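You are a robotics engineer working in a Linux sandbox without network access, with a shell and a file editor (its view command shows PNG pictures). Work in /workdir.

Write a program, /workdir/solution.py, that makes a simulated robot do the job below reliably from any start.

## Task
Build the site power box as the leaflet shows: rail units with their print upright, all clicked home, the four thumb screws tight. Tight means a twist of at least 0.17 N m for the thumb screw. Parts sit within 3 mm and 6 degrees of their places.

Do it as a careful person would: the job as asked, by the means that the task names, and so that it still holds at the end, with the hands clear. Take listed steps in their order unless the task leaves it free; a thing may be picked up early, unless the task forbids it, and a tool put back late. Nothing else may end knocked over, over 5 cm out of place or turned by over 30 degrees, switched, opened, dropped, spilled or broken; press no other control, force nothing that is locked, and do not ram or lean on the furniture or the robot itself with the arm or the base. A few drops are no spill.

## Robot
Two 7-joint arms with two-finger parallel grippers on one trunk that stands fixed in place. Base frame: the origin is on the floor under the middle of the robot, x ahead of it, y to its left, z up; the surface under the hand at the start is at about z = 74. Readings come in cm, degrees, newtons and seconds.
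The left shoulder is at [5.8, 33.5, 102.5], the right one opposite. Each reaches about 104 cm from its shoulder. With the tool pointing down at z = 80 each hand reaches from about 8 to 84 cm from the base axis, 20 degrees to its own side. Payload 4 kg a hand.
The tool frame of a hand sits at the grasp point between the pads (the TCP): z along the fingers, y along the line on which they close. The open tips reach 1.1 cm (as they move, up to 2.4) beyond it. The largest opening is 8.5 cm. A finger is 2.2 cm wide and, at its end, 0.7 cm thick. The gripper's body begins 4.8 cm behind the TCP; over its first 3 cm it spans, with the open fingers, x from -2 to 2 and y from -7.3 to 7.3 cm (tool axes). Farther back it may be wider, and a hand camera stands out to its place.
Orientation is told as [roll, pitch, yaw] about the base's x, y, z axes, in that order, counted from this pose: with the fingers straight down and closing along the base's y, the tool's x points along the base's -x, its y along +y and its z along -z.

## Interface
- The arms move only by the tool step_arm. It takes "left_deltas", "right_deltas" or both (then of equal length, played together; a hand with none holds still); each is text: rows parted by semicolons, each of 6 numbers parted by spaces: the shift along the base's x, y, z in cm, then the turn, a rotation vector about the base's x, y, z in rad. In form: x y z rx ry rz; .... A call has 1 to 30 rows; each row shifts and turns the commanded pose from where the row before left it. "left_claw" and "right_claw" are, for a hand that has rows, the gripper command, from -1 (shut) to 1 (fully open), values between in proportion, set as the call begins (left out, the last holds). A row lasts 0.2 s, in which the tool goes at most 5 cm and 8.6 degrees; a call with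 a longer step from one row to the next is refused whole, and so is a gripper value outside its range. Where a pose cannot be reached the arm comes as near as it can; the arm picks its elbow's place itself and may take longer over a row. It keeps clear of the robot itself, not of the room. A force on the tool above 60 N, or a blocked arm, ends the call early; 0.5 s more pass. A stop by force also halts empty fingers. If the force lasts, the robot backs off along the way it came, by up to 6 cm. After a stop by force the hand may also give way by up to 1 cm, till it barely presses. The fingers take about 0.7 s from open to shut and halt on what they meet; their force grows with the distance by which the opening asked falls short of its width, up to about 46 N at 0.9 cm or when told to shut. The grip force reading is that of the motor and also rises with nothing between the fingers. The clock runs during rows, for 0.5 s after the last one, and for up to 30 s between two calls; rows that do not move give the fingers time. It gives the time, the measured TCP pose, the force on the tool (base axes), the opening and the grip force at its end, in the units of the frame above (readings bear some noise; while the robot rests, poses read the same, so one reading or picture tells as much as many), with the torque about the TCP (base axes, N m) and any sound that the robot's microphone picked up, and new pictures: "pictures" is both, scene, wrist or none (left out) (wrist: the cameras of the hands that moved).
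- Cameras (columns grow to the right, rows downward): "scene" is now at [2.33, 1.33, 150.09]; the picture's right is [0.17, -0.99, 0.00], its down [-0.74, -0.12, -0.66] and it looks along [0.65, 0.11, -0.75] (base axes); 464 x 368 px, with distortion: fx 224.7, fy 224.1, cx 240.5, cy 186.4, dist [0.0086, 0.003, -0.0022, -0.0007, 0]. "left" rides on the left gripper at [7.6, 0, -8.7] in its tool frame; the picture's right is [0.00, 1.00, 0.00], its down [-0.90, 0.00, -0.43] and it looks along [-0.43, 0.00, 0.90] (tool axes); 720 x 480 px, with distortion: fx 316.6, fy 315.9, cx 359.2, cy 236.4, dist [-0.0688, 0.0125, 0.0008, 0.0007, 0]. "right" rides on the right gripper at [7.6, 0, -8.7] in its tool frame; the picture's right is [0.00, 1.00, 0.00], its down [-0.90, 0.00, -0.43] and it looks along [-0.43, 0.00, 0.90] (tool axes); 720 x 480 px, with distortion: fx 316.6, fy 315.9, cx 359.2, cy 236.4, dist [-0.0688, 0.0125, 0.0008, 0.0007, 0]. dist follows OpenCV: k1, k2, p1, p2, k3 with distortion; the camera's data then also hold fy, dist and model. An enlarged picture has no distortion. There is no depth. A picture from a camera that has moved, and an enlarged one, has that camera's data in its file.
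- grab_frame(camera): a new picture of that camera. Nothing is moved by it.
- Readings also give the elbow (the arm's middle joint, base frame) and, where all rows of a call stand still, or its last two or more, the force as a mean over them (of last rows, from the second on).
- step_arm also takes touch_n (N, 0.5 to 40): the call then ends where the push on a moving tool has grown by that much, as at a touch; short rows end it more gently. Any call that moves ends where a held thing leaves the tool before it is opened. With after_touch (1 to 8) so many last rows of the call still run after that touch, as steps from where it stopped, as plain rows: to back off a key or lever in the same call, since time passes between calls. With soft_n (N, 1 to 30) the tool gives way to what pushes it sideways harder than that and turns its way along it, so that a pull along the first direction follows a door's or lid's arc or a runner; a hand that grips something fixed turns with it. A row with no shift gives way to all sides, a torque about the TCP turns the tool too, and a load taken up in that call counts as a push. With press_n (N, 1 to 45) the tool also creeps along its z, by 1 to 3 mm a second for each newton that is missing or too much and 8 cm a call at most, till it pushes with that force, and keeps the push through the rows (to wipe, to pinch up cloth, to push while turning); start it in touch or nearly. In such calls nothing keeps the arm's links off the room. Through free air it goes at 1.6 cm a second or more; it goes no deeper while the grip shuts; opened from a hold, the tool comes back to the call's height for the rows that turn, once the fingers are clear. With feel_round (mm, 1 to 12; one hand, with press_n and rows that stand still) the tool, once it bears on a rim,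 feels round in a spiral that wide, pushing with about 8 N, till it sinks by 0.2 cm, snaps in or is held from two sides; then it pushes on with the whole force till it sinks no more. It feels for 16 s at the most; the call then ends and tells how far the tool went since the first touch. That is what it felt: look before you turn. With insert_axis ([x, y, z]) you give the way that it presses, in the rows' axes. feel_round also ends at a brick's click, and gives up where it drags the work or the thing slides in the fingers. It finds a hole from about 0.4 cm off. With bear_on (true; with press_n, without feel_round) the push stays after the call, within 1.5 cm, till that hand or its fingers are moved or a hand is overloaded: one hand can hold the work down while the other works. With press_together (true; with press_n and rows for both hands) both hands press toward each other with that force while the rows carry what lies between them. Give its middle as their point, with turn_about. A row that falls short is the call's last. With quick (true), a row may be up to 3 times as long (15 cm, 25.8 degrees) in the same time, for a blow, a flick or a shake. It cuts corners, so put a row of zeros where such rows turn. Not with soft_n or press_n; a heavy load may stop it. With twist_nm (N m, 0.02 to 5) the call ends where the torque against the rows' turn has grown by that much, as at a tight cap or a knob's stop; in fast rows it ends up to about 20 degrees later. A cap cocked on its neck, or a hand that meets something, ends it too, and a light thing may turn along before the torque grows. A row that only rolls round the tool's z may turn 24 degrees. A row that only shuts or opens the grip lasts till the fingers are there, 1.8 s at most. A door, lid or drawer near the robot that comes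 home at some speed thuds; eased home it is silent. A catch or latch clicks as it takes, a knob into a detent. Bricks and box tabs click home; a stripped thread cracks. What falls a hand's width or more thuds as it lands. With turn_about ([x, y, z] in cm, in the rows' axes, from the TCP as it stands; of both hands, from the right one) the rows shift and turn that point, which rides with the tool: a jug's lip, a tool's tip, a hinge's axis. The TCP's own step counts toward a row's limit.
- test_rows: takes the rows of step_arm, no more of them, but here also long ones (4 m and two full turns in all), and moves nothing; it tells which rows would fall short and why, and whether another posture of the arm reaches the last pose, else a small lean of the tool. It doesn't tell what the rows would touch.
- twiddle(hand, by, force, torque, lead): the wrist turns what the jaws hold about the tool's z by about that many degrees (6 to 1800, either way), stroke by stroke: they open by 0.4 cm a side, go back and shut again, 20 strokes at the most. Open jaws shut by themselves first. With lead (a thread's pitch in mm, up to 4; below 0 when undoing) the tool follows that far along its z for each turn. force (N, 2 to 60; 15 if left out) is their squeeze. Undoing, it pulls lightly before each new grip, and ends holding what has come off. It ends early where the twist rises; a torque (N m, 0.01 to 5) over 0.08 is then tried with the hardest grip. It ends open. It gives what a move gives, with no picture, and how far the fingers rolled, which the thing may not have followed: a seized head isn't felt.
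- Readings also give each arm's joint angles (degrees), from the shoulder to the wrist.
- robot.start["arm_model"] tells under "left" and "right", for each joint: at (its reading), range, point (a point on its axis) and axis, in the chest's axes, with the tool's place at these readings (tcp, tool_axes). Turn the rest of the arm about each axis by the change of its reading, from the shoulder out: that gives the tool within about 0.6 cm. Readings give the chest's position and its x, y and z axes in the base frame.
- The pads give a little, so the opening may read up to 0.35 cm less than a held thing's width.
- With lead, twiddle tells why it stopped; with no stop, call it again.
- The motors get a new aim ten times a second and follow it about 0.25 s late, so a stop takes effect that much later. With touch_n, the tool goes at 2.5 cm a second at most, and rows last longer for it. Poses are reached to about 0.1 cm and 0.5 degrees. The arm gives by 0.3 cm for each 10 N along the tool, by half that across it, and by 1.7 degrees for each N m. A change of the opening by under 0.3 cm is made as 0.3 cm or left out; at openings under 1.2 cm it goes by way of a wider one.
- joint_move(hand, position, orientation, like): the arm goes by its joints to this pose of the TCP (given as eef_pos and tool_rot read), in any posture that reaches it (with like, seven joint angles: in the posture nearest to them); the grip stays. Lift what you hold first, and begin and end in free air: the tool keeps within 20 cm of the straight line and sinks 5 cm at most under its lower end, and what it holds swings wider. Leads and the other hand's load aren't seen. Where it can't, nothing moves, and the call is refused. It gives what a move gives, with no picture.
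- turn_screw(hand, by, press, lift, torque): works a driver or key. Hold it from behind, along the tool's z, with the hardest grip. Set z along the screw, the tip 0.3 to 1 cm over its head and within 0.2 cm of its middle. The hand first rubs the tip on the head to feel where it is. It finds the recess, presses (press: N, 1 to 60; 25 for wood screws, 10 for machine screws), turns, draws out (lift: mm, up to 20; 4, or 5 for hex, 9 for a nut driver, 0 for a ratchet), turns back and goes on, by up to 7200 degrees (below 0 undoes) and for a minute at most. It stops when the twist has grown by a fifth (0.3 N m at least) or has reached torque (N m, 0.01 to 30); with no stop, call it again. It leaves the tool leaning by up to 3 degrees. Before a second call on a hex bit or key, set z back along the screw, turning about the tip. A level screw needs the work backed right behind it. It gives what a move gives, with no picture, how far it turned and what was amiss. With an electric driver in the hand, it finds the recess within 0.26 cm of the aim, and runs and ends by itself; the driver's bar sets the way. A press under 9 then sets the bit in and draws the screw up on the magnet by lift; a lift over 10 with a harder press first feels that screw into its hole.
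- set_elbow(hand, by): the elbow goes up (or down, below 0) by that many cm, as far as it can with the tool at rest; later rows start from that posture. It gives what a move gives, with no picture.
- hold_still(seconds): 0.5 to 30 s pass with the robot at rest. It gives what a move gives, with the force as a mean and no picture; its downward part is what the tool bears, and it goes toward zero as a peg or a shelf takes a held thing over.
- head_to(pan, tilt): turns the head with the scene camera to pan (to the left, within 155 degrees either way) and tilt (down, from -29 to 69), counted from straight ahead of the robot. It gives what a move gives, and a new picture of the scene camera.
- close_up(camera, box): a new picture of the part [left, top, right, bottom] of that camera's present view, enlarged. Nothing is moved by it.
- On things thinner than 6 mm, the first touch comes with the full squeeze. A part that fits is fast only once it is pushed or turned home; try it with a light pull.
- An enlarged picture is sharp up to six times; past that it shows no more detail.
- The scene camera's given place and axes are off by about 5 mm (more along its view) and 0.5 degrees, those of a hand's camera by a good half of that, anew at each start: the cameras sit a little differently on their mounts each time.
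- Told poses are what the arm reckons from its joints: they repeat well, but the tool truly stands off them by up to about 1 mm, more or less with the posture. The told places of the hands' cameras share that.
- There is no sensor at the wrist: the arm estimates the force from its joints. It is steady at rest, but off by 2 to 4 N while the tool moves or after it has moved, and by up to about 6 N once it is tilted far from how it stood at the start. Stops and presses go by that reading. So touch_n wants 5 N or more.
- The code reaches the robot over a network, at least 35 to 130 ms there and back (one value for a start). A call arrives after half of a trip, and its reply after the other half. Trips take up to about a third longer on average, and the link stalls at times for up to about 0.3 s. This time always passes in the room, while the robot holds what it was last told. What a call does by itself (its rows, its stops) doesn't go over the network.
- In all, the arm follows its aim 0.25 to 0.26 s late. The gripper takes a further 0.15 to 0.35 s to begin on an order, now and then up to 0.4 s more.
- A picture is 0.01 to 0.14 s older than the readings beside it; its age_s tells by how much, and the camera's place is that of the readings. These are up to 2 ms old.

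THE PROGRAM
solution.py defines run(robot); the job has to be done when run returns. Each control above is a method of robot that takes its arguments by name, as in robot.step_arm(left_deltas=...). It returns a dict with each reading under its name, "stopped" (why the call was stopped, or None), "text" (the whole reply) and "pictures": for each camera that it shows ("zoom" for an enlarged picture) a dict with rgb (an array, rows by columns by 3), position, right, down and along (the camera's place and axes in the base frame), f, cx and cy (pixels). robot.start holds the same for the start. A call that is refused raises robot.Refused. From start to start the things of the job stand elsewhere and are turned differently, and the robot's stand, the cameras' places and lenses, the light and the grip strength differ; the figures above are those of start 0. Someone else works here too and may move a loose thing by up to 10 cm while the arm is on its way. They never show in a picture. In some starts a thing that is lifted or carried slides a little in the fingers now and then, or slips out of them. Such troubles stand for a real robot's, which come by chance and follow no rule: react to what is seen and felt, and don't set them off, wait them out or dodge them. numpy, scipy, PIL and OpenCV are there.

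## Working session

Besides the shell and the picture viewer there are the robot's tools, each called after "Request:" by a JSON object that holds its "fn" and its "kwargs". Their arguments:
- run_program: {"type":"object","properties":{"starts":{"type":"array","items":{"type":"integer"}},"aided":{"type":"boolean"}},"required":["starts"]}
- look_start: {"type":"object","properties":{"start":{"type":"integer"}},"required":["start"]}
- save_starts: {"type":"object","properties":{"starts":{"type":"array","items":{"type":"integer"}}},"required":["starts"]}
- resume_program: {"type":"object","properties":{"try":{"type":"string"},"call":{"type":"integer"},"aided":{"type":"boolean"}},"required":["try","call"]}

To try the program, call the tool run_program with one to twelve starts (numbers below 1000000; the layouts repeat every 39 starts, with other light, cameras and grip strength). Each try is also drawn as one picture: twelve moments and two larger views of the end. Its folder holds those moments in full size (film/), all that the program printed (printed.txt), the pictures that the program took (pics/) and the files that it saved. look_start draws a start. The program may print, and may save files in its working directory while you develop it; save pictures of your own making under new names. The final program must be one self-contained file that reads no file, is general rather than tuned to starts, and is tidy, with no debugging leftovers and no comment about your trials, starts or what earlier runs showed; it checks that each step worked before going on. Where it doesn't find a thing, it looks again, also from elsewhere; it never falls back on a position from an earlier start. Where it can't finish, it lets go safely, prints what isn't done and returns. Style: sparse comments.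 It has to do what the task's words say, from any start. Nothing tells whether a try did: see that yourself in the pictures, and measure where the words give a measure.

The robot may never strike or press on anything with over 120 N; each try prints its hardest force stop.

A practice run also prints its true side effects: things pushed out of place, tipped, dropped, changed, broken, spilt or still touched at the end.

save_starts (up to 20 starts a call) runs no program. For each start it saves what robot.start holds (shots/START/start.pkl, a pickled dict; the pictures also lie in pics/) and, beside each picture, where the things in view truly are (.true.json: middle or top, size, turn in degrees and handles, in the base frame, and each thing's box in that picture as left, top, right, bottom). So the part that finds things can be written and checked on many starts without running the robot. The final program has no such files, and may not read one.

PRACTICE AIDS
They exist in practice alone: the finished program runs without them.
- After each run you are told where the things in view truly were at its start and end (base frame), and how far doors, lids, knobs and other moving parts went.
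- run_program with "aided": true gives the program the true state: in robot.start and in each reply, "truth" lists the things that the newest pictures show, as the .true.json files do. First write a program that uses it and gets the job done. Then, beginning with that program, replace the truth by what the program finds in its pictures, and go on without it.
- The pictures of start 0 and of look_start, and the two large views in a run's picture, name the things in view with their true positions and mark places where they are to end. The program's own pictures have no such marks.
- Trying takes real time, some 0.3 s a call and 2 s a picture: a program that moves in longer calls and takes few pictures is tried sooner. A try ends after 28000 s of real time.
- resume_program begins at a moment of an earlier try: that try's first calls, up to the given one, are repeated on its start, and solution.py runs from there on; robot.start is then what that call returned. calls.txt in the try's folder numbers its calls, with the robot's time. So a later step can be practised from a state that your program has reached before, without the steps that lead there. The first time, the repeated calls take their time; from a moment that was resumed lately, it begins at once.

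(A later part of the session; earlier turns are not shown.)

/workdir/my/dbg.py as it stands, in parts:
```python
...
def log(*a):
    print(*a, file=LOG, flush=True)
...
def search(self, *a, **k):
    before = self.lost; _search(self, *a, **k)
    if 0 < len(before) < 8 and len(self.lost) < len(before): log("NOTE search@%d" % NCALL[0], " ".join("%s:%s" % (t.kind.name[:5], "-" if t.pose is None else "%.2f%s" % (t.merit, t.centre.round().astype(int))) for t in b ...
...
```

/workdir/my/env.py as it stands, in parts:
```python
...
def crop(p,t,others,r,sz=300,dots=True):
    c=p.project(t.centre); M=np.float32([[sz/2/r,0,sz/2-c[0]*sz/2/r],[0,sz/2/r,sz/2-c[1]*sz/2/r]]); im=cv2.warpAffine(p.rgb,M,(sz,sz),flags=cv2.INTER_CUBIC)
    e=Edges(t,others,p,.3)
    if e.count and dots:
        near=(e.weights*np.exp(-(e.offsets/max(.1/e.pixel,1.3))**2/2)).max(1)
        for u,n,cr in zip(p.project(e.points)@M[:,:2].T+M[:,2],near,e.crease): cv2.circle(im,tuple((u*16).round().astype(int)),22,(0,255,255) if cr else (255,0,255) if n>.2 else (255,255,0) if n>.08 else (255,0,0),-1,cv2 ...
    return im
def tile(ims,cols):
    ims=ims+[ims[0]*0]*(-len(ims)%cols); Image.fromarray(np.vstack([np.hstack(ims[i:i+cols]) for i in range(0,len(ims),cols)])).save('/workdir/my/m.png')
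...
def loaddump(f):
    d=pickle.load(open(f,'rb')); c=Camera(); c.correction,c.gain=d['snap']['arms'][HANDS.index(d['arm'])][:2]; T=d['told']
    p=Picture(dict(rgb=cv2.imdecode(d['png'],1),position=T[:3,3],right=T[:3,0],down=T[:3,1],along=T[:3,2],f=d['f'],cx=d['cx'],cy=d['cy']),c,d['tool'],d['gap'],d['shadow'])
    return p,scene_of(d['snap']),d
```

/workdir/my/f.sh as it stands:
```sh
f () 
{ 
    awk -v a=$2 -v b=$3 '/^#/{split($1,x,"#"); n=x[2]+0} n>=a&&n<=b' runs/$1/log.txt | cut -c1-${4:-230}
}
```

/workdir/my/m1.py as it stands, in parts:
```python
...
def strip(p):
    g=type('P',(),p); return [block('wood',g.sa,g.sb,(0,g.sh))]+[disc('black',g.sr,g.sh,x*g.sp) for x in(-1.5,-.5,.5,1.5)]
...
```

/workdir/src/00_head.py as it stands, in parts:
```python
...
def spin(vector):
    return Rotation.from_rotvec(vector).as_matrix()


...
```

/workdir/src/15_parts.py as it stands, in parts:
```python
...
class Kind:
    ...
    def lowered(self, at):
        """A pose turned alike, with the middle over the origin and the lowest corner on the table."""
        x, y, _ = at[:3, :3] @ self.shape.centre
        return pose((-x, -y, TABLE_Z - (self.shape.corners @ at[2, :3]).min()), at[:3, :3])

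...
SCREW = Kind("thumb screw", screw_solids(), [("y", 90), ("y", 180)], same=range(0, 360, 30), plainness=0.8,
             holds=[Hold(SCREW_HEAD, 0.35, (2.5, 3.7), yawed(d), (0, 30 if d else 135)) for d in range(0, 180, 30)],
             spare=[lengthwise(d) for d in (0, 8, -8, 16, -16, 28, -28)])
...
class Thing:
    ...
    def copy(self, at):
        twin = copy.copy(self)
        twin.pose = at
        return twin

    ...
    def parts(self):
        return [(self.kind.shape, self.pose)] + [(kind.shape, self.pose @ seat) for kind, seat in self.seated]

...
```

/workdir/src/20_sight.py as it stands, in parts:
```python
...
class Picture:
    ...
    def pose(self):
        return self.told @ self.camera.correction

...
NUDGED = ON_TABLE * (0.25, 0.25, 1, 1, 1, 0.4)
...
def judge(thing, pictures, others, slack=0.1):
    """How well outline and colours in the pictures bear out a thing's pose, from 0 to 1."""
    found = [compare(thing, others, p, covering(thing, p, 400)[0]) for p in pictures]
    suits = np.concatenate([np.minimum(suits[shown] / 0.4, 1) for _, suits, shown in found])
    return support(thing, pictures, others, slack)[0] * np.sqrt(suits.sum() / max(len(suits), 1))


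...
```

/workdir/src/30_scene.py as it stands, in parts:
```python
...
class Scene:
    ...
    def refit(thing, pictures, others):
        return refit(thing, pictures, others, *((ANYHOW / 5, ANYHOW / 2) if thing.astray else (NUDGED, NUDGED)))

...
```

```bash
cd /workdir; . my/f.sh; f 026_start84 707 735 170; f 026_start84 785 830 170; cat > /tmp/a.py <<'E'
exec(open('/workdir/my/env.py').read())
E
sed -n 1,60p my/env.py
```

```text
#707 1544s step_ Ldeltas=24 Lclaw=1.0 | [82.22  1.84 83.86] t45 F[-1.  3. -0.] g8.51  
  look v708 odd [] thumb  0.76 d0.23o 
TAKE thumb screw left cost 4.8 w2.2 tilt 45/45 [85.57 -3.67 75.1 ] t90 h117  -> seat
#709 1550s step_ Ldeltas=24 Lclaw=-0.23 | [83.6   0.21 86.18] t45 F[-1.  2. -0.] g3.33  
#710 1554s step_ Ldeltas=5 touch_n=12 | [83.6   0.14 76.96] t45 F[-0.  3.  0.] g3.33  
#711 1556s step_ Ldeltas=1 Lclaw=-1.0 | [83.62  0.15 77.03] t45 F[-0.  3.  0.] g2.21  
#712 1556s step_ Ldeltas=2 | [83.6   0.15 78.47] t45 F[-1.  2. -2.] g2.21  
#713 1563s step_ Ldeltas=29 | [72.32 12.81 86.96] t45 F[-1.  1. -0.] g2.21  
  look v714 odd [] case 0.86 d0.20o e[ 0.1 -0.2  0. ]
  hold 0.96 [-0.12 -0.03 -0.02] [-0.1  0.7 -0.1] 
#715 1566s step_ Ldeltas=1 | [72.43 12.38 86.9 ] t44 F[ 0.  2. -1.] g2.21  
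#716 1567s step_ Ldeltas=2 touch_n=10 | [72.36 12.39 84.69] t44 F[-1.  0.  0.] g2.21  
#717 1569s step_ Ldeltas=10 touch_n=10 | [72.41 12.41 84.04] t44 F[0. 1. 2.] g2.21 STOP  9 : touch 
#718 1571s step_ Ldeltas=7 touch_n=10 | [72.43 12.42 84.04] t44 F[0. 1. 1.] g2.21 STOP  6 : touch 
  proud 0.63
#719 1572s step_ Ldeltas=2 | [72.51 12.32 84.56] t44 F[-0.  2. -2.] g2.21  
#720 1575s step_ Ldeltas=10 touch_n=10 | [72.57 12.32 84.05] t44 F[-1.  2. -0.] g2.21 STOP  9 : touch 
#721 1576s step_ Ldeltas=7 touch_n=10 | [72.58 12.34 84.05] t44 F[-1.  2.  0.] g2.21 STOP  5 : touch 
  proud 0.64
#722 1577s step_ Ldeltas=2 | [72.5  12.48 84.59] t44 F[ 0.  2. -2.] g2.21  
#723 1579s step_ Ldeltas=10 touch_n=10 | [72.5  12.56 84.04] t44 F[-1.  3.  1.] g2.21 STOP  8 : touch 
#724 1581s step_ Ldeltas=7 touch_n=10 | [72.48 12.57 84.05] t44 F[0. 4. 1.] g2.21 STOP  5 : touch 
  proud 0.64
#725 1582s step_ Ldeltas=2 | [72.32 12.44 84.63] t44 F[ 0.  3. -0.] g2.21  
#726 1584s step_ Ldeltas=10 touch_n=10 | [72.36 12.53 84.03] t45 F[-0.  3.  0.] g2.21 STOP  8 : touch 
#727 1586s step_ Ldeltas=7 touch_n=10 | [72.37 12.53 84.04] t44 F[-1.  3.  1.] g2.21 STOP  6 : touch 
  proud 0.63
#728 1587s step_ Ldeltas=2 | [72.25 12.33 84.58] t44 F[-0.  2. -1.] g2.21  
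#729 1589s step_ Ldeltas=10 touch_n=10 | [72.24 12.37 84.04] t44 F[-1.  3.  1.] g2.21 STOP  8 : touch 
#730 1591s step_ Ldeltas=7 touch_n=10 | [72.25 12.39 84.04] t44 F[-1.  2.  1.] g2.21 STOP  6 : touch 
  proud 0.63
#731 1592s step_ Ldeltas=2 | [72.28 12.27 84.59] t44 F[-0.  2. -0.] g2.21  
#732 1594s step_ Ldeltas=10 touch_n=10 | [72.34 12.22 84.04] t44 F[1. 2. 0.] g2.21 STOP  8 : touch 
#733 1596s step_ Ldeltas=7 touch_n=10 | [72.35 12.29 84.03] t44 F[ 1.  3. -0.] g2.21 STOP  6 : touch 
  proud 0.62
#734 1597s step_ Ldeltas=2 | [72.41 12.21 84.6 ] t44 F[-1.  2. -2.] g2.21  
#735 1599s step_ Ldeltas=10 touch_n=10 | [72.46 12.27 84.03] t44 F[-0.  2.  1.] g2.21 STOP  8 : touch 
#785 1680s step_ Ldeltas=10 touch_n=10 | [72.5  12.21 84.12] t42 F[-0.  3. -0.] g2.21 STOP  8 : touch 
#786 1682s step_ Ldeltas=8 touch_n=10 | [72.52 12.23 84.12] t42 F[-1.  2. -0.] g2.21 STOP  6 : touch 
  proud 0.73
FAILED the thumb screw does not go into its place
#787 1683s step_ Ldeltas=2 | [72.49 12.21 85.58] t42 F[-1.  3. -1.] g2.21  
#788 1685s step_ Ldeltas=8 | [70.73 18.42 81.02] t0 F[ 0. -0. -1.] g2.21  
  look v789 odd [] 
  hold 0.98 [ 0.17 -0.02 -0.2 ] [-0.  1. -0.] 
#790 1686s step_ Ldeltas=1 | [70.71 18.54 80.99] t1 F[ 2. -1. -2.] g2.21  
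#791 1688s step_ Ldeltas=2 touch_n=10 | [70.69 18.4  78.8 ] t1 F[-4. -1.  6.] g2.21  
#792 1690s step_ Ldeltas=1 Lclaw=-0.23 | [70.66 18.37 78.76] t1 F[-0.  0. -3.] g3.33  
#793 1691s step_ Ldeltas=2 | [70.72 18.62 80.66] t1 F[ 1. -2. -2.] g3.33  
NOTE lost@793 thumb 0.98
== thumb screw at call 793 cpu 284 real 2482
#794 1693s step_ Ldeltas=7 Lclaw=1.0 | [ 64.13  30.33 103.68] t25 F[-1.  2. -0.] g8.48  
NOTE search@795 thumb:0.74[71 19 75]
#796 1698s step_ Ldeltas=6 Lclaw=1.0 | [70.82 17.51 85.06] t0 F[-0. -0. -2.] g8.48  
  look v797 odd [] thumb  0.71 d0.49o 
TAKE thumb screw left cost 5.0 w2.2 tilt 0/0 [70.93 20.1  75.1 ] t90 h-92  -> [70.95 17.01 75.1 ] t90 h95
#798 1700s step_ Ldeltas=2 Lclaw=-0.23 | [70.82 17.06 80.6 ] t0 F[-1. -1. -1.] g3.26  
#799 1702s step_ Ldeltas=2 touch_n=12 | [70.87 17.13 77.08] t0 F[ 0.  1. -2.] g3.26  
#800 1704s step_ Ldeltas=1 Lclaw=-1.0 | [70.86 17.12 77.07] t0 F[ 0.  1. -2.] g2.18  
#801 1704s step_ Ldeltas=2 | [70.83 17.   78.61] t0 F[-1. -0. -3.] g2.18  
#802 1710s step_ Ldeltas=26 | [70.83 19.93 79.06] t0 F[-1.  1. -2.] g2.18  
  look v803 odd [] 
  hold 0.99 [ 0.37 -0.08  0.  ] [ 0.1 18.6  0.2] 
#804 1712s step_ Ldeltas=5 | [70.82 20.3  78.83] t19 F[-0.  1. -3.] g2.18  
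  look v805 odd [] case 0.97 d0.06o e[ 0. -0.  0.]
  hold 0.97 [ 0.04 -0.07 -0.06] [ 0.1 -0.1  0.2] 
#806 1714s step_ Ldeltas=1 | [70.81 20.18 78.78] t19 F[-2.  2. -1.] g2.18  
#807 1715s step_ Ldeltas=2 touch_n=10 | [70.82 20.2  76.83] t19 F[-3.  1.  4.] g2.18  
#808 1717s step_ Ldeltas=1 Lclaw=-0.23 | [70.82 20.21 76.83] t19 F[-0. -0. -2.] g3.33  
#809 1718s step_ Ldeltas=2 | [70.78 20.22 78.94] t19 F[-1.  2. -2.] g3.33  
== thumb screw at call 809 cpu 289 real 2518
#810 1719s step_ Ldeltas=4 Lclaw=1.0 | [70.42 22.37 84.48] t30 F[-0.  0. -1.] g8.51  
  look v811 odd [] case 0.84 d0.24o e[-0.2 -0.   0. ]; thumb  0.93 d0.21o 
TAKE thumb screw left cost 3.3 w2.2 tilt 30/60 [71.01 16.77 75.1 ] t90 h95  -> seat
#812 1723s step_ Ldeltas=2 Lclaw=-0.23 | [70.68 20.74 80.68] t30 F[-0.  1.  0.] g3.26  
#813 1725s step_ Ldeltas=2 touch_n=12 | [70.73 20.75 76.92] t30 F[-0.  2.  0.] g3.26  
#814 1726s step_ Ldeltas=1 Lclaw=-1.0 | [70.67 20.73 77.01] t30 F[-0.  3. -0.] g2.18  
#815 1727s step_ Ldeltas=2 | [70.76 20.76 78.41] t30 F[ 1.  0. -2.] g2.18  
#816 1733s step_ Ldeltas=26 | [72.23 12.61 86.59] t60 F[ 1.  2. -0.] g2.18  
  look v817 odd [] case 0.82 d0.33o e[ 0.1 -0.2  0. ]
  hold 0.96 [-0.05 -0.12  0.03] [ 0.1 -0.5 -0.1] 
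#818 1738s step_ Ldeltas=1 | [72.22 12.57 86.58] t60 F[-0.  2. -0.] g2.18  
#819 1739s step_ Ldeltas=2 touch_n=10 | [72.22 12.57 84.31] t60 F[0. 2. 1.] g2.18  
#820 1742s step_ Ldeltas=10 touch_n=10 | [72.33 12.72 83.28] t60 F[0. 2. 2.] g2.18 STOP  10 : touch 
  proud 0.27
#821 1743s step_ Ldeltas=1 Lclaw=-0.23 | [72.33 12.62 83.25] t60 F[0. 2. 1.] g3.33  
#822 1744s step_ Ldeltas=2 | [72.25 12.66 85.75] t60 F[-1.  3.  1.] g3.33  
== thumb screw at call 822 cpu 295 real 2557
NOTE stroke left 19 15.0
#823 1749s step_ Ldeltas=21 Lclaw=1.0 | [71.64  9.93 91.24] t15 F[-2.  1. -3.] g8.51  
  look v824 odd [] case 0.86 d0.21o e[-0.1 -0.   0. ]; thumb  0.98 d0.28o 
#825 1752s step_ Ldeltas=2 Lclaw=-0.25 | [72.   10.56 87.25] t15 F[ 0. -0. -2.] g3.23  
#826 1754s step_ Ldeltas=2 touch_n=12 | [72.05 10.5  83.29] t15 F[-1. -1. -0.] g3.23  
#827 1755s step_ Ldeltas=1 Lclaw=-1.0 | [72.08 10.47 83.34] t15 F[-1. -2. -1.] g2.18  
#828 1760s step_ Ldeltas=18 | [72.37 11.15 83.32] t15 F[ 1. -1. -1.] g2.18  
#829 1761s step_ Ldeltas=1 Lclaw=-0.25 | [72.37 11.26 83.33] t15 F[ 0.  2. -2.] g3.20  
#830 1765s step_ Ldeltas=18 | [72.13 10.57 83.36] t15 F[-0.  1. -3.] g3.20  
import glob,json,pickle,time,os
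from PIL import Image
exec(''.join(open(f).read() for f in sorted(glob.glob('/workdir/src/*.py'))))
def truth(s):
    T={}
    for f in glob.glob(f'/workdir/shots/{s%39}/pics/*.true.json'):
        d=json.load(open(f))
        for t in (d if isinstance(d,list) else d['things']): T[t['name'],tuple(t['centre'])]=t
    return list(T.values())
MOUNT=pose([7.6,0,-8.7],np.array([[0,1,0],[-.9026,0,-.4305],[-.4305,0,.9026]]).T)
def loadpic(f,cam,gap=8.5):
    d=json.load(open(f+'.json')); d['rgb']=np.array(Image.open(f+'.png').convert('RGB'))
    return Picture(d,cam,camera_pose(d)@inv(MOUNT),gap)
def overlay(p,things,others=[]):
    im=p.rgb.copy()
    for t in things:
        e=Edges(t,[q for o in things if o is not t for q in o.parts]+others,p,.2)
        if not e.count: continue
        near=(e.weights*np.exp(-(e.offsets/max(.06/e.pixel,1.3))**2/2)).max(1)
        for u,n,c in zip(p.project(e.points),near,e.crease): cv2.circle(im,tuple((u*16).round().astype(int)),12,(0,255,255) if c else (255,0,255) if n>.15 else (255,0,0) if n>.04 else (0,0,0),-1,cv2.LINE_AA,4)
    return im
def show(ims,cols=2,f='/workdir/my/m.png',k=1):
    ims=[cv2.resize(i,(int(720*k),int(482*k)),interpolation=cv2.INTER_AREA) for i in ims]; ims+= [ims[0]*0]*(-len(ims)%cols)
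    Image.fromarray(np.vstack([np.hstack(ims[i:i+cols]) for i in range(0,len(ims),cols)])).save(f)
def loadsurvey(run,n=6):
    z=sorted(glob.glob(f'/workdir/runs/{run}/pics/*_zoom.png'))[:2*n]; cams=[Camera(),Camera()]
    pics=[loadpic(f[:-4],cams[i//n]) for i,f in enumerate(z)]
    for i,c in enumerate(cams): c.balance(pics[n*i:n*i+n])
    return pics,cams
KINDS=[CASE,LEAFLET,STRIP]+[k for k,_ in STEPS]
def loadscene(f,cams=None):
    d=pickle.load(open(f,'rb')); S=Scene(d['table']); S.things=[]
    for k,p,o,h in d['things']:
        t=S.case if KINDS[k] is CASE else Thing(KINDS[k]); t.pose,t.oriented=p,o; S.things.append(t)
    S.case.seated=[(KINDS[k],p) for k,p in d['seated']]
    if cams:
        for c,a in zip(cams[::-1],d['arms']): c.correction,c.gain=a[:2]
    return S
def crop(p,t,others,r,sz=300,dots=True):
    c=p.project(t.centre); M=np.float32([[sz/2/r,0,sz/2-c[0]*sz/2/r],[0,sz/2/r,sz/2-c[1]*sz/2/r]]); im=cv2.warpAffine(p.rgb,M,(sz,sz),flags=cv2.INTER_CUBIC)
    e=Edges(t,others,p,.3)
    if e.count and dots:
        near=(e.weights*np.exp(-(e.offsets/max(.1/e.pixel,1.3))**2/2)).max(1)
        for u,n,cr in zip(p.project(e.points)@M[:,:2].T+M[:,2],near,e.crease): cv2.circle(im,tuple((u*16).round().astype(int)),22,(0,255,255) if cr else (255,0,255) if n>.2 else (255,255,0) if n>.08 else (255,0,0),-1,cv2.LINE_AA,4)
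    return im
def tile(ims,cols):
    ims=ims+[ims[0]*0]*(-len(ims)%cols); Image.fromarray(np.vstack([np.hstack(ims[i:i+cols]) for i in range(0,len(ims),cols)])).save('/workdir/my/m.png')
def scene_of(d):
    S=Scene(d['table']); S.things=[]
    for k,p,o,h in d['things']:
        t=S.case if KINDS[k] is CASE else Thing(KINDS[k]); t.pose,t.oriented=p,o; S.things.append(t)
    S.case.seated=[(KINDS[k],p) for k,p in d['seated']]
    for t,e in zip(S.things,d.get('extra',[])): t.astray,t.last,t.former=e
    return S
def loaddump(f):
    d=pickle.load(open(f,'rb')); c=Camera(); c.correction,c.gain=d['snap']['arms'][HANDS.index(d['arm'])][:2]; T=d['told']
    p=Picture(dict(rgb=cv2.imdecode(d['png'],1),position=T[:3,3],right=T[:3,0],down=T[:3,1],along=T[:3,2],f=d['f'],cx=d['cx'],cy=d['cy']),c,d['tool'],d['gap'],d['shadow'])
    return p,scene_of(d['snap']),d
```

```bash
cd /workdir; ls runs/026_start84/v7[1-8]*.jpg runs/026_start59/v7[4-9]*.jpg; python - <<'E'
import cv2,glob,numpy as np
fs=sorted(glob.glob('/workdir/runs/026_start84/v7[1-7]*.jpg'))[:2]+['/workdir/runs/026_start84/v817.jpg']+sorted(glob.glob('/workdir/runs/026_start59/v74*.jpg'))[-1:]
print(fs)
ims=[cv2.imread(f) for f in fs]
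cv2.imwrite('/workdir/my/m.png',np.vstack([np.hstack(ims[:2]),np.hstack(ims[2:])]))
E
```

```text
runs/026_start59/v745.jpg
runs/026_start59/v770.jpg
runs/026_start59/v796.jpg
runs/026_start84/v714.jpg
runs/026_start84/v739.jpg
runs/026_start84/v764.jpg
runs/026_start84/v789.jpg
['/workdir/runs/026_start84/v714.jpg', '/workdir/runs/026_start84/v739.jpg', '/workdir/runs/026_start84/v817.jpg', '/workdir/runs/026_start59/v745.jpg']
```

View /workdir/my/m.png

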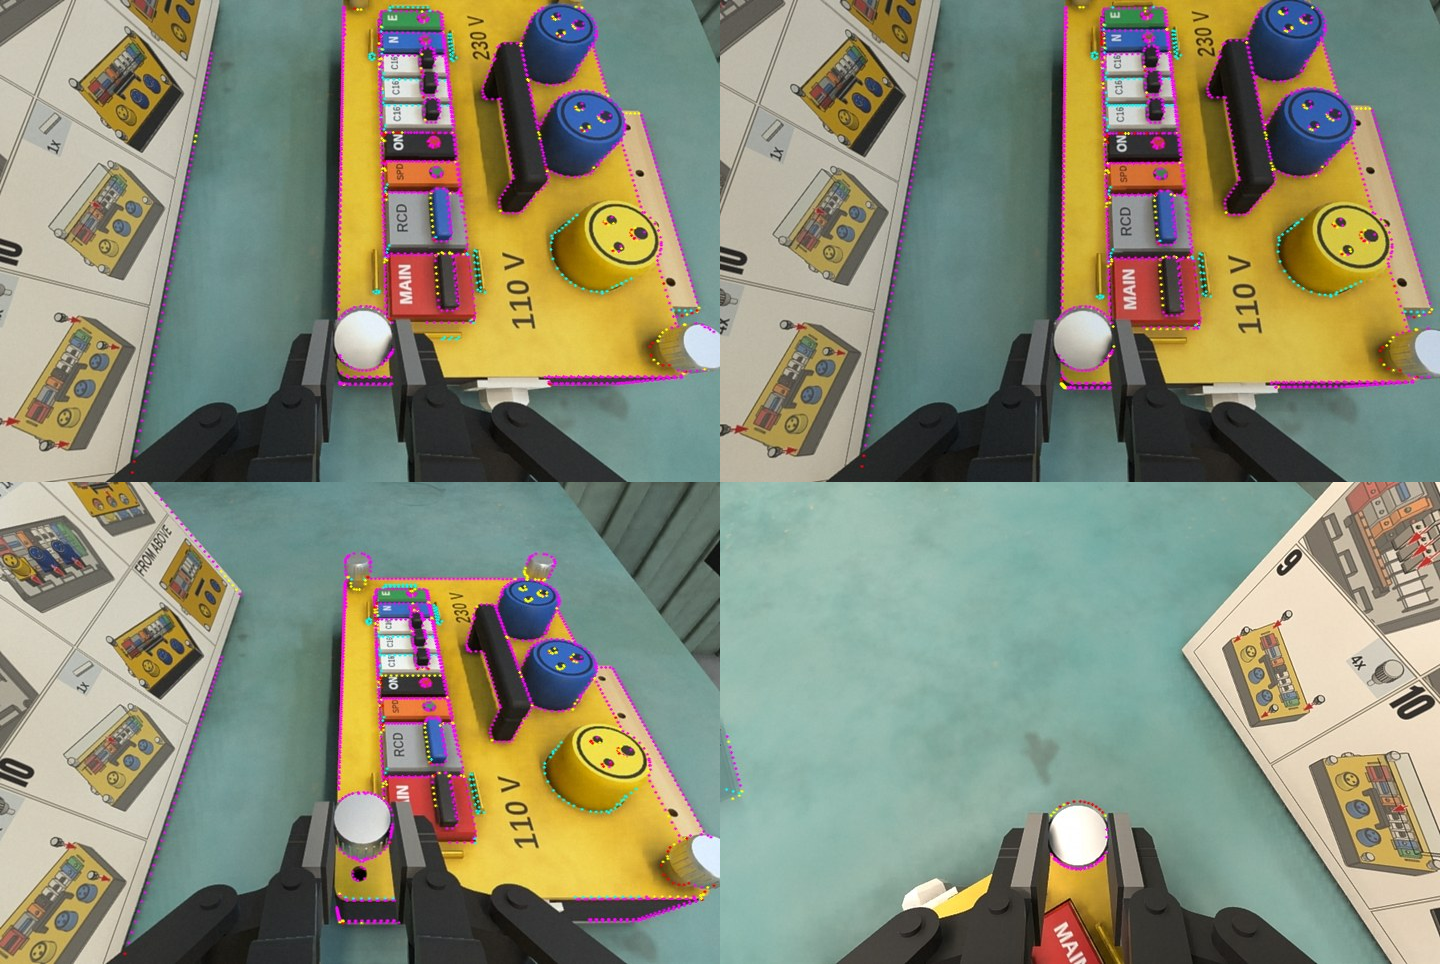

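```bash
cd /workdir
sed -n '/^class Edges/,/^class Search/p' src/20_sight.py
```

```text
class Edges:
    """Points on the edges of a thing as a picture should show them, each with the nearby edges that it does show."""

    def __init__(self, thing, others, picture, reach):
        self.picture, eye, own = picture, picture.eye, thing.parts
        spacing = max(4 * np.linalg.norm(thing.centre - eye) / picture.focal, thing.kind.shape.radius / 45)
        found = [(at, *shape.outline(apply(inv(at), eye), spacing)) for shape, at in own]
        points = np.vstack([apply(at, p) for at, p, _ in found])
        along = np.vstack([d @ at[:3, :3].T for at, _, d in found])
        shown = picture.shows(points)
        points, along = points[shown], along[shown]
        across = unit(np.cross(along, points - eye))
        far = np.linalg.norm(points - eye, axis=1)
        aside = across * (1.5 * far / picture.focal)[:, None]
        sides = cast(own + others + [picture.fingers], eye, np.vstack([points - aside, points + aside]))
        depth, material, normal, owner = [v.reshape(2, len(points), *v.shape[1:]) for v in sides]
        mine = (owner >= 0) & (owner < len(own))
        crease = mine.all(0) & (material[0] == material[1])
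        keep = (mine.any(0) & (depth.max(0) > 1 - 0.15 / far) & (mine | (depth > 1 - 0.15 / far)).all(0)
                & np.where(crease, np.sum(normal[0] * normal[1], 1) < 0.6, material[0] != material[1]))
        keep &= ~(crease & (material[0] == BLACK))
        self.points, self.crease, self.count = points[keep], crease[keep], int(keep.sum())
        self.pixel = np.median(far) / picture.focal if self.count else 1.0
        if self.count:
            self.match(along[keep], across[keep], material[:, keep], normal[:, keep], mine[:, keep], reach)

    def match(self, along, across, material, facing, mine, reach):
        picture, pixels = self.picture, self.picture.project(self.points)
        tangent = unit(picture.project(self.points + 0.01 * along) - pixels)
        normal = tangent[:, ::-1] * (1, -1)
        normal *= np.sign(np.sum(normal * (picture.project(self.points + 0.01 * across) - pixels), 1))[:, None]
        self.slope = np.stack([np.sum((picture.project(self.points + 0.001 * e) - pixels) * normal, 1) for e in np.eye(3)], 1) * 1000
        half = int(np.clip(reach / self.pixel, 3, 70)) + 5
        steps = np.arange(-half, half + 1)
        line = pixels[:, None] + steps[:, None] * normal[:, None]
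        profile = np.mean([picture.sample(line + k * tangent[:, None]) for k in (-2.4, -1.2, 0, 1.2, 2.4)], 0)
        rise = np.linalg.norm(gaussian_filter1d(profile, 1.1, axis=1, order=1) * (1, 0.55, 1.3), axis=-1)
        colours, rays = gaussian_filter1d(profile, 0.8, axis=1), (self.points - picture.eye)[:, None]
        suits = [picture.suits(colours, m[:, None], n[:, None], rays) for m, n in zip(material, facing)]
        sides = []
        for k, shift in ((0, 1), (1, -1)):
            expected, opposite = [np.maximum(np.roll(suits[j], 2 * shift, 1), np.roll(suits[j], 4 * shift, 1)) for j in (k, 1 - k)]
            sides.append(np.where(mine[k][:, None], 0.1 + 0.9 * expected, np.maximum(expected, 0.6 - 0.5 * opposite)))
        weight = np.sqrt(sides[0] * sides[1]) ** 1.5 * np.clip((rise - 0.7) / (rise + 2), 0, 1)
        weight[(rise <= np.roll(rise, 1, 1)) | (rise < np.roll(rise, -1, 1)) | (np.abs(steps) > half - 4)] = 0
        best = np.argsort(-weight, axis=1)[:, :5]
        before, peak, after = [np.take_along_axis(np.roll(rise, k, 1), best, 1) for k in (1, 0, -1)]
        self.offsets = steps[best] + np.clip(0.5 * (before - after) / np.minimum(before - 2 * peak + after, -1e-6), -0.5, 0.5)
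        self.weights = np.take_along_axis(weight, best, 1) * np.where(self.crease, 0.3, 1)[:, None]

    def jacobian(self, frame):
        return np.c_[self.slope @ frame[:3, :3], np.cross(self.points - frame[:3, 3], self.slope) @ frame[:3, :3]]

    def pull(self, shift, blur):
        """For each point: where the picture wants it, and how firmly."""
        blur = max(blur / self.pixel, 0.7)
        shares = self.weights * np.exp(-((self.offsets - shift[:, None]) / blur) ** 2 / 2)
        total = shares.sum(1)
        firmness = total / (total + 0.15) / blur ** 2 / max(2.0, self.count / 60)
        return np.sum(shares * self.offsets, 1) / (total + 1e-9), firmness

    def support(self, slack=0.06):
        """The share of the outline that the picture bears out, and the number of points tried."""
        if not self.count or self.crease.all():
            return 0.0, 0
        near = self.weights * np.exp(-(self.offsets / max(slack / self.pixel, 1.3)) ** 2 / 2)
        return float(np.mean(np.minimum(near.max(1)[~self.crease] / 0.3, 1))), int(np.sum(~self.crease))


ON_TABLE = np.r_[2, 2, 0.004, np.radians([0.03, 0.03, 15])]
ANYHOW = np.r_[0.8, 0.8, 0.8, np.radians([12, 12, 12])]
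NUDGED = ON_TABLE * (0.25, 0.25, 1, 1, 1, 0.4)
IN_HAND = np.r_[0.12, 0.05, 0.1, np.radians([0.4, 0.8, 0.4])]
SLID = IN_HAND * (2, 1, 4, 1, 7, 1)
SLIDES = [pose((0, 0, out), turn("y", degrees)) for out in (0, 0.8) for degrees in (0, -12, 12, -25, 25, -40, 40)]
ROUGH, FINE = (0.6, 0.3, 0.14, 0.06, 0.03), (0.25, 0.1, 0.04, 0.02)


def fit(thing, pictures, others, spread=ON_TABLE, frame=None, blurs=ROUGH):
    """Moves a thing to where the pictures show its edges, as far as the spread about the frame allows."""
    start, state = thing.pose, np.zeros(6)
    frame = pose(thing.centre) if frame is None else frame
    for blur in blurs:
        views = [e for e in (Edges(thing, others, p, 2.5 * blur) for p in pictures) if e.count]
        jacobians, step = [e.jacobian(frame @ pose(state[:3])) for e in views], np.zeros(6)
        for sharpening in (1, 1, 0.8, 0.8, 0.6, 0.6):
            stiffness, force = np.diag(spread ** -2.0), -state / spread ** 2
            for e, j in zip(views, jacobians):
                wanted, firmness = e.pull(j @ step, blur * sharpening)
                stiffness, force = stiffness + j.T @ (j * firmness[:, None]), force + j.T @ (firmness * wanted)
            step = np.linalg.solve(stiffness, force)
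        state += step
        thing.pose = frame @ twist(state) @ inv(frame) @ start


def support(thing, pictures, others, slack=0.06):
    shares, counts = np.array([Edges(thing, others, p, 3 * slack).support(slack) for p in pictures]).T
    return shares @ counts / max(counts.sum(), 1), int(counts.sum())


def covering(thing, picture, count, border=0.0):
    """About count pixels over a thing's box in a picture, and the area that each stands for."""
    corners = picture.project(apply(thing.pose, thing.kind.shape.corners))
    low, high = corners.min(0) - border * np.ptp(corners, axis=0), corners.max(0) + border * np.ptp(corners, axis=0)
    step = np.sqrt(np.prod(high - low) / count)
    return grid(*[np.arange(a, b, step) for a, b in zip(low, high)]), (step * np.linalg.norm(thing.centre - picture.eye) / picture.focal) ** 2


def compare(thing, others, picture, pixels):
    """At each pixel: the material expected, how well the colour suits it, and whether the thing itself should show."""
    rays = picture.rays(pixels)
    _, material, normal, owner = cast(thing.parts + others + [picture.fingers], picture.eye, picture.eye + 20 * rays)
    inside = np.all((pixels > 3) & (pixels < picture.size - 4), -1)
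    suits = picture.suits(picture.sample(pixels[None])[0], material, normal, rays)
    return material, suits * inside, inside & (owner >= 0) & (owner < len(thing.parts))


def exposure(thing, picture, others):
    """The share of a thing that a picture should show."""
    if not picture.shows(apply(thing.pose, thing.kind.shape.corners), -100).any():
        return 0.0
    pixels, _ = covering(thing, picture, 300)
    whole = cast(thing.parts, picture.eye, picture.eye + 20 * picture.rays(pixels))[3] >= 0
    return compare(thing, others, picture, pixels)[2].sum() / max(whole.sum(), 1)


def judge(thing, pictures, others, slack=0.1):
    """How well outline and colours in the pictures bear out a thing's pose, from 0 to 1."""
    found = [compare(thing, others, p, covering(thing, p, 400)[0]) for p in pictures]
    suits = np.concatenate([np.minimum(suits[shown] / 0.4, 1) for _, suits, shown in found])
    return support(thing, pictures, others, slack)[0] * np.sqrt(suits.sum() / max(len(suits), 1))


def refit(thing, pictures, others, near, far, frame=None, changes=(np.eye(4),)):
    """Fits within the near spread; if that is doubtful and a wider fit from a changed pose is clearly better, takes that."""
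    def explained(candidate):
        return sum(np.minimum(compare(candidate, others, p, around)[1], 0.4).mean() for p, around in zip(pictures, pixels)) / 0.4

    start, frame = thing.pose, pose(thing.centre) if frame is None else frame
    fit(thing, pictures, others, near, frame, FINE)
    merit = judge(thing, pictures, others)
    if merit < 0.82:
        pixels = [covering(thing, p, 1500, 0.2)[0] for p in pictures]
        best = merit + 3 * explained(thing) + 0.15
        for change in changes:
            trial = thing.copy(frame @ change @ inv(frame) @ start)
            fit(trial, pictures, others, far, frame)
            found = judge(trial, pictures, others)
            if found > max(merit, 0.5) and (score := found + 3 * explained(trial)) > best:
                thing.pose, best, merit = trial.pose, score, found
    return merit


def orient(thing, pictures, others):
    """Turns a thing to the one of its lookalike poses whose lever, dot or holes show; tells whether one clearly does."""
    if len(thing.kind.alike) <= len(thing.kind.same):
        return True
    twins = [thing.copy(thing.pose @ by) for by in thing.kind.alike]
    scores = np.zeros(len(twins))
    for picture in pictures:
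        pixels, area = covering(thing, picture, 6000)
        materials, suits, _ = map(np.array, zip(*[compare(twin, others, picture, pixels) for twin in twins]))
        marks = np.isin(materials, thing.kind.marks).any(0) & (materials != materials[0]).any(0)
        scores += np.minimum(suits[:, marks] / 0.4, 1).sum(1) * area
    clear = bool(scores.max() - np.sort(scores)[-2] > 0.15)
    if clear:
        thing.pose = twins[scores.argmax()].pose
    return clear


def calibrate(pictures, things, others):
    """Finds the cameras' errors on their mounts from several views of things on the table."""
    cameras = list(dict.fromkeys(p.camera for p in pictures))
    mount_error, arm_error = np.r_[[0.35] * 3, [0.006] * 3], np.r_[[0.04] * 3, [0.0006] * 3]
    unknowns = cameras + pictures + things
    spread = np.concatenate([mount_error] * len(cameras) + [arm_error] * len(pictures) + [ON_TABLE] * len(things))
    starts = [c.correction for c in cameras] + [p.told for p in pictures] + [t.pose for t in things]
    frames, state = {t: pose(t.centre) for t in things}, np.zeros(len(spread))
    for blur in (0.7, 0.45, 0.25, 0.12, 0.06, 0.03):
        views, step = [], np.zeros(len(spread))
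        for picture, thing in itertools.product(pictures, things):
            if picture.shows(thing.centre, -100):
                e = Edges(thing, others + [part for t in things if t is not thing for part in t.parts], picture, 2.5 * blur)
                if e.count:
                    columns = np.concatenate([6 * unknowns.index(u) + np.arange(6) for u in (picture.camera, picture, thing)])
                    views.append((e, columns, np.c_[-np.tile(e.jacobian(picture.pose), 2), e.jacobian(frames[thing])]))
        for sharpening in (1, 1, 0.8, 0.6):
            stiffness, force = np.diag(spread ** -2.0), -state / spread ** 2
            for e, columns, j in views:
                wanted, firmness = e.pull(j @ step[columns], blur * sharpening)
                stiffness[np.ix_(columns, columns)] += j.T @ (j * firmness[:, None])
                force[columns] += j.T @ (firmness * wanted)
            step = np.linalg.solve(stiffness, force)
        state += step
        for unknown, start, six in zip(unknowns, starts, state.reshape(-1, 6)):
            if unknown in cameras:
                unknown.correction = start @ twist(six)
            elif unknown in pictures:
                unknown.told = start @ twist(six)
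            else:
                unknown.pose = unknown.kind.settled(frames[unknown] @ twist(six) @ inv(frames[unknown]) @ start)


class Search:
```

```bash
cd /workdir; cat > /tmp/a.py <<'E'
exec(open('/workdir/my/env.py').read())
import re
np.set_printoptions(suppress=True,precision=2)
ims=[]
for r in sorted(glob.glob('/workdir/runs/026_*')):
    L=open(r+'/log.txt').read().split('\n')
    for i,l in enumerate(L):
        if l.startswith('TAKE thumb') and 'astray' not in l:
            v=next((re.search(r'look v(\d+)',x) for x in L[i:i-4:-1] if 'look v' in x),None)
            if not v: continue
            p,S,d=loaddump(f'{r}/p{v[1]}.pkl')
            xyz=np.array(re.search(r'\[(.*?)\]',l)[1].split(),float)
            t=min([t for t in S.known if t.kind is SCREW],key=lambda t:np.linalg.norm(t.pose[:3,3]-xyz))
            if abs(t.pose[2,2])>.5: continue
            out=[];oth=S.parts(t);gs=[]
            for lean in (0,18):
                ax=t.pose[:3,2]; R=spin(np.radians(lean)*np.cross(ax,Z))@t.pose[:3,:3]
                g=t.copy(pose(t.centre*(1,1,0))@SCREW.lowered(pose(rotation=R)))
                m=refit(g,[p],oth,NUDGED,NUDGED); out.append((m,judge(g,[p],oth,0.05))); gs.append(g)
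            nxt=' '.join(x.strip()[:46] for x in L[i:i+14] if x.startswith('  hold') or x.startswith('  proud'))
            flag=out[1][0]>out[0][0]-0.08
            print(r[-8:],v[1],re.search(r'w\S+ tilt \S+',l)[0],np.array(out).ravel(),'*' if flag else ' ',nxt[:70])
            if flag and len(ims)<24: ims+=[crop(p,g,oth,60,200) for g in gs]
tile(ims,6)
E
python /tmp/a.py
```

```text
start160 451 w2.2 tilt 45/45 [0.54 0.45 0.6  0.58] * hold 0.92 [-0.08  0.04  0.08] [-0.   0.   0.1] proud 1.07
start160 537 w2.2 tilt 0/0 [0.89 0.85 0.77 0.7 ]   hold 0.86 [ 0.09 -0.02 -0.18] [0.  0.6 0.3]
start160 549 w2.2 tilt 45/45 [0.73 0.7  0.69 0.66] * hold 0.95 [-0.16  0.04  0.13] [0.1 1.  0.1] proud 0.03
start160 674 w2.2 tilt 45/45 [0.87 0.83 0.79 0.75] * hold 0.99 [ 0.12  0.06 -0.  ] [-0.   0.5 -0. ]
start160 686 w2.2 tilt 45/45 [0.69 0.66 0.67 0.64] * hold 0.98 [-0.14  0.07  0.1 ] [-0.  1.  0.] proud -0.06
start173 391 w2.2 tilt 30/60 [0.96 0.94 0.81 0.77]   hold 0.95 [-0.    0.01  0.04] [-0.   0.2 -0. ] proud 0.19
start173 466 w3.8 tilt 0/0 [0.94 0.89 0.7  0.64]   hold 0.92 [ 0.01  0.03 -0.18] [-0.2 -0.1  0.2]
start173 479 w2.2 tilt 45/45 [0.68 0.64 0.67 0.63] * hold 0.97 [-0.1  -0.02  0.17] [-0.   1.1 -0. ] proud 0.01
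start173 570 w4.0 tilt 8/8 [0.92 0.9  0.8  0.72]   hold 0.83 [0.   0.1  0.05] [ 0.1  0.1 -0.2]
start173 583 w2.2 tilt 45/45 [0.91 0.87 0.91 0.87] * hold 0.80 [-0.11 -0.    0.06] [ 0. -0.  0.] proud 0.12
start173 658 w4.0 tilt 15/15 [0.88 0.84 0.89 0.83] * hold 0.79 [ 0.19 -0.06 -0.06] [-0.2 -0.2  0.3]
start173 670 w2.2 tilt 45/45 [0.64 0.6  0.64 0.6 ] * hold 0.97 [-0.09  0.07  0.17] [-0.   0.9  0. ] proud 0.73
_start59 445 w2.2 tilt 45/45 [0.65 0.63 0.6  0.59] * hold 0.98 [-0.03  0.04  0.25] [-0.   1.4  0. ] proud -0.09
_start59 520 w2.2 tilt 30/60 [0.66 0.64 0.57 0.54]   hold 0.97 [-0.04  0.04 -0.03] [-0.  -0.6  0. ] proud 0.08
_start59 645 w2.2 tilt 30/60 [0.8  0.78 0.68 0.66]   
_start59 654 w2.2 tilt 30/60 [0.78 0.74 0.68 0.65]   hold 0.98 [0.02 0.04 0.09] [-0.  -0.3  0. ] proud 0.10
_start59 727 w2.2 tilt 15/15 [0.66 0.63 0.61 0.57] * hold 0.83 [ 0.05  0.09 -0.16] [-0.  -0.4  0.3]
_start59 739 w2.2 tilt 45/45 [0.5  0.44 0.51 0.47] * hold 0.92 [0.02 0.02 0.02] [0.  1.2 0.1] proud 0.53
_start59 832 w3.8 tilt 0/0 [0.85 0.85 0.72 0.67]   hold 0.91 [ 0.    0.06 -0.03] [ 0.2 -0.1 -0.2]
_start59 846 w2.2 tilt 0/0 [0.9  0.87 0.87 0.79] * 
_start59 855 w2.2 tilt 0/0 [0.93 0.89 0.88 0.8 ] * hold 0.95 [ 0.16  0.   -0.18] [-0.   0.2  0. ]
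_start59 867 w2.2 tilt 30/60 [0.96 0.95 0.86 0.83]   
_start66 372 w2.2 tilt 45/45 [0.7  0.67 0.62 0.54]   hold 0.74 [0.13 0.01 0.  ] [-0.3 -0.4  0.3] proud -0.00
_start66 452 w2.2 tilt 30/60 [0.8  0.77 0.69 0.62]   hold 0.88 [-0.07 -0.01 -0.03] [-0.  -0.3 -0.1] proud 0.85
_start66 532 w2.2 tilt 45/45 [0.92 0.86 0.88 0.8 ] * hold 0.96 [-0.08 -0.    0.16] [-0.   0.8 -0. ] proud -0.07
_start66 607 w2.2 tilt 30/60 [0.81 0.72 0.71 0.67]   hold 0.69 [ 0.13 -0.07  0.01] [ 0.1 -0.3 -0.1] proud -0.02
_start72 502 w2.2 tilt 15/15 [0.91 0.87 0.79 0.73]   hold 0.82 [ 0.04  0.06 -0.14] [0.1 0.2 0.4]
_start72 514 w2.2 tilt 45/45 [0.77 0.74 0.73 0.7 ] * hold 0.93 [-0.22  0.06 -0.01] [-0.   0.4  0. ]
_start72 627 w2.2 tilt 30/60 [0.69 0.67 0.69 0.66] * hold 0.98 [-0.07  0.09 -0.09] [-0.2 -0.3 -0.1] proud 0.13
_start72 701 w2.2 tilt 30/30 [0.87 0.84 0.76 0.69]   hold 0.96 [0.01 0.05 0.28] [ 0.1 -0.1 -0.2]
_start72 713 w2.2 tilt 45/45 [0.94 0.9  0.89 0.84] * hold 0.92 [-0.11 -0.03 -0.01] [0.  0.2 0. ] proud 0.08
_start72 787 w4.0 tilt 15/15 [0.91 0.86 0.89 0.84] * hold 0.89 [-0.04 -0.1  -0.11] [ 0.2  0.2 -0.4]
_start72 799 w2.2 tilt 30/60 [0.84 0.83 0.79 0.76] * hold 0.94 [-0.01 -0.05 -0.08] [ 0.  -0.1  0. ]
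_start72 813 w2.2 tilt 30/60 [0.82 0.79 0.74 0.72] * hold 0.92 [-0.03 -0.03 -0.1 ] [ 0.1 -0.2  0.1]
_start72 831 w2.2 tilt 30/60 [0.81 0.78 0.73 0.71] * hold 0.96 [ 0.11 -0.05 -0.12] [-0.1 -0.2 -0.2]
_start72 845 w2.2 tilt 30/60 [0.79 0.76 0.7  0.67]   hold 0.91 [-0.07 -0.03 -0.09] [ 0.  -0.3 -0. ]
_start72 863 w2.2 tilt 30/60 [0.74 0.7  0.66 0.63] * hold 0.92 [ 0.05 -0.03 -0.04] [0.1 0.6 0.1]
_start77 432 w2.2 tilt 45/45 [0.84 0.8  0.82 0.8 ] * hold 0.99 [-0.1   0.04  0.27] [-0.   1.2  0. ] proud 0.09
_start77 505 w2.2 tilt 15/15 [0.94 0.92 0.74 0.67]   hold 0.86 [ 0.09  0.13 -0.16] [-0.2  0.8 -0.2]
_start77 517 w2.2 tilt 45/45 [0.75 0.71 0.74 0.71] * hold 0.97 [-0.09  0.08  0.23] [-0.   1.2  0. ] proud 0.14
_start77 643 w2.2 tilt 30/60 [0.97 0.94 0.82 0.76]   hold 0.73 [ 0.03 -0.02 -0.12] [ 0.  -0.4  0. ] proud -0.10
_start77 764 w2.2 tilt 38/38 [0.9  0.85 0.87 0.8 ] * hold 0.92 [ 0.18 -0.06  0.11] [-0.3  0.1  0.4]
_start77 776 w2.2 tilt 45/45 [0.62 0.52 0.66 0.6 ] * 
_start84 418 w2.2 tilt 30/60 [0.71 0.68 0.57 0.53]   hold 0.94 [ 0.05  0.04 -0.04] [ 0.  -0.1  0.1] proud 0.12
_start84 501 w2.2 tilt 30/60 [0.97 0.93 0.83 0.78]   hold 0.80 [ 0.02 -0.   -0.2 ] [ 0.1 -0.7 -0.2] proud -0.00
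_start84 574 w3.8 tilt 8/8 [0.96 0.93 0.85 0.78]   hold 0.94 [-0.16  0.19 -0.08] [ 0.6 -0.3 -0.6]
_start84 587 w2.2 tilt 45/45 [0.7  0.66 0.7  0.67] * hold 0.98 [-0.14  0.04  0.12] [-0.   0.8  0. ] proud -0.12
_start84 678 w2.2 tilt 8/8 [0.85 0.8  0.83 0.76] * 
_start84 689 w4.0 tilt 23/23 [0.96 0.93 0.93 0.87] * hold 0.84 [ 0.07 -0.08 -0.06] [ 0.4 -0.2 -0.5]
_start84 708 w2.2 tilt 45/45 [0.76 0.67 0.97 0.95] * hold 0.96 [-0.12 -0.03 -0.02] [-0.1  0.7 -0.1] proud 0.63
_start84 797 w2.2 tilt 0/0 [0.71 0.66 0.89 0.87] * hold 0.99 [ 0.37 -0.08  0.  ] [ 0.1 18.6  0.2] hold 0.97 [ 0.04 -0.07 
_start84 811 w2.2 tilt 30/60 [0.93 0.89 0.84 0.82]   hold 0.96 [-0.05 -0.12  0.03] [ 0.1 -0.5 -0.1] proud 0.27
```

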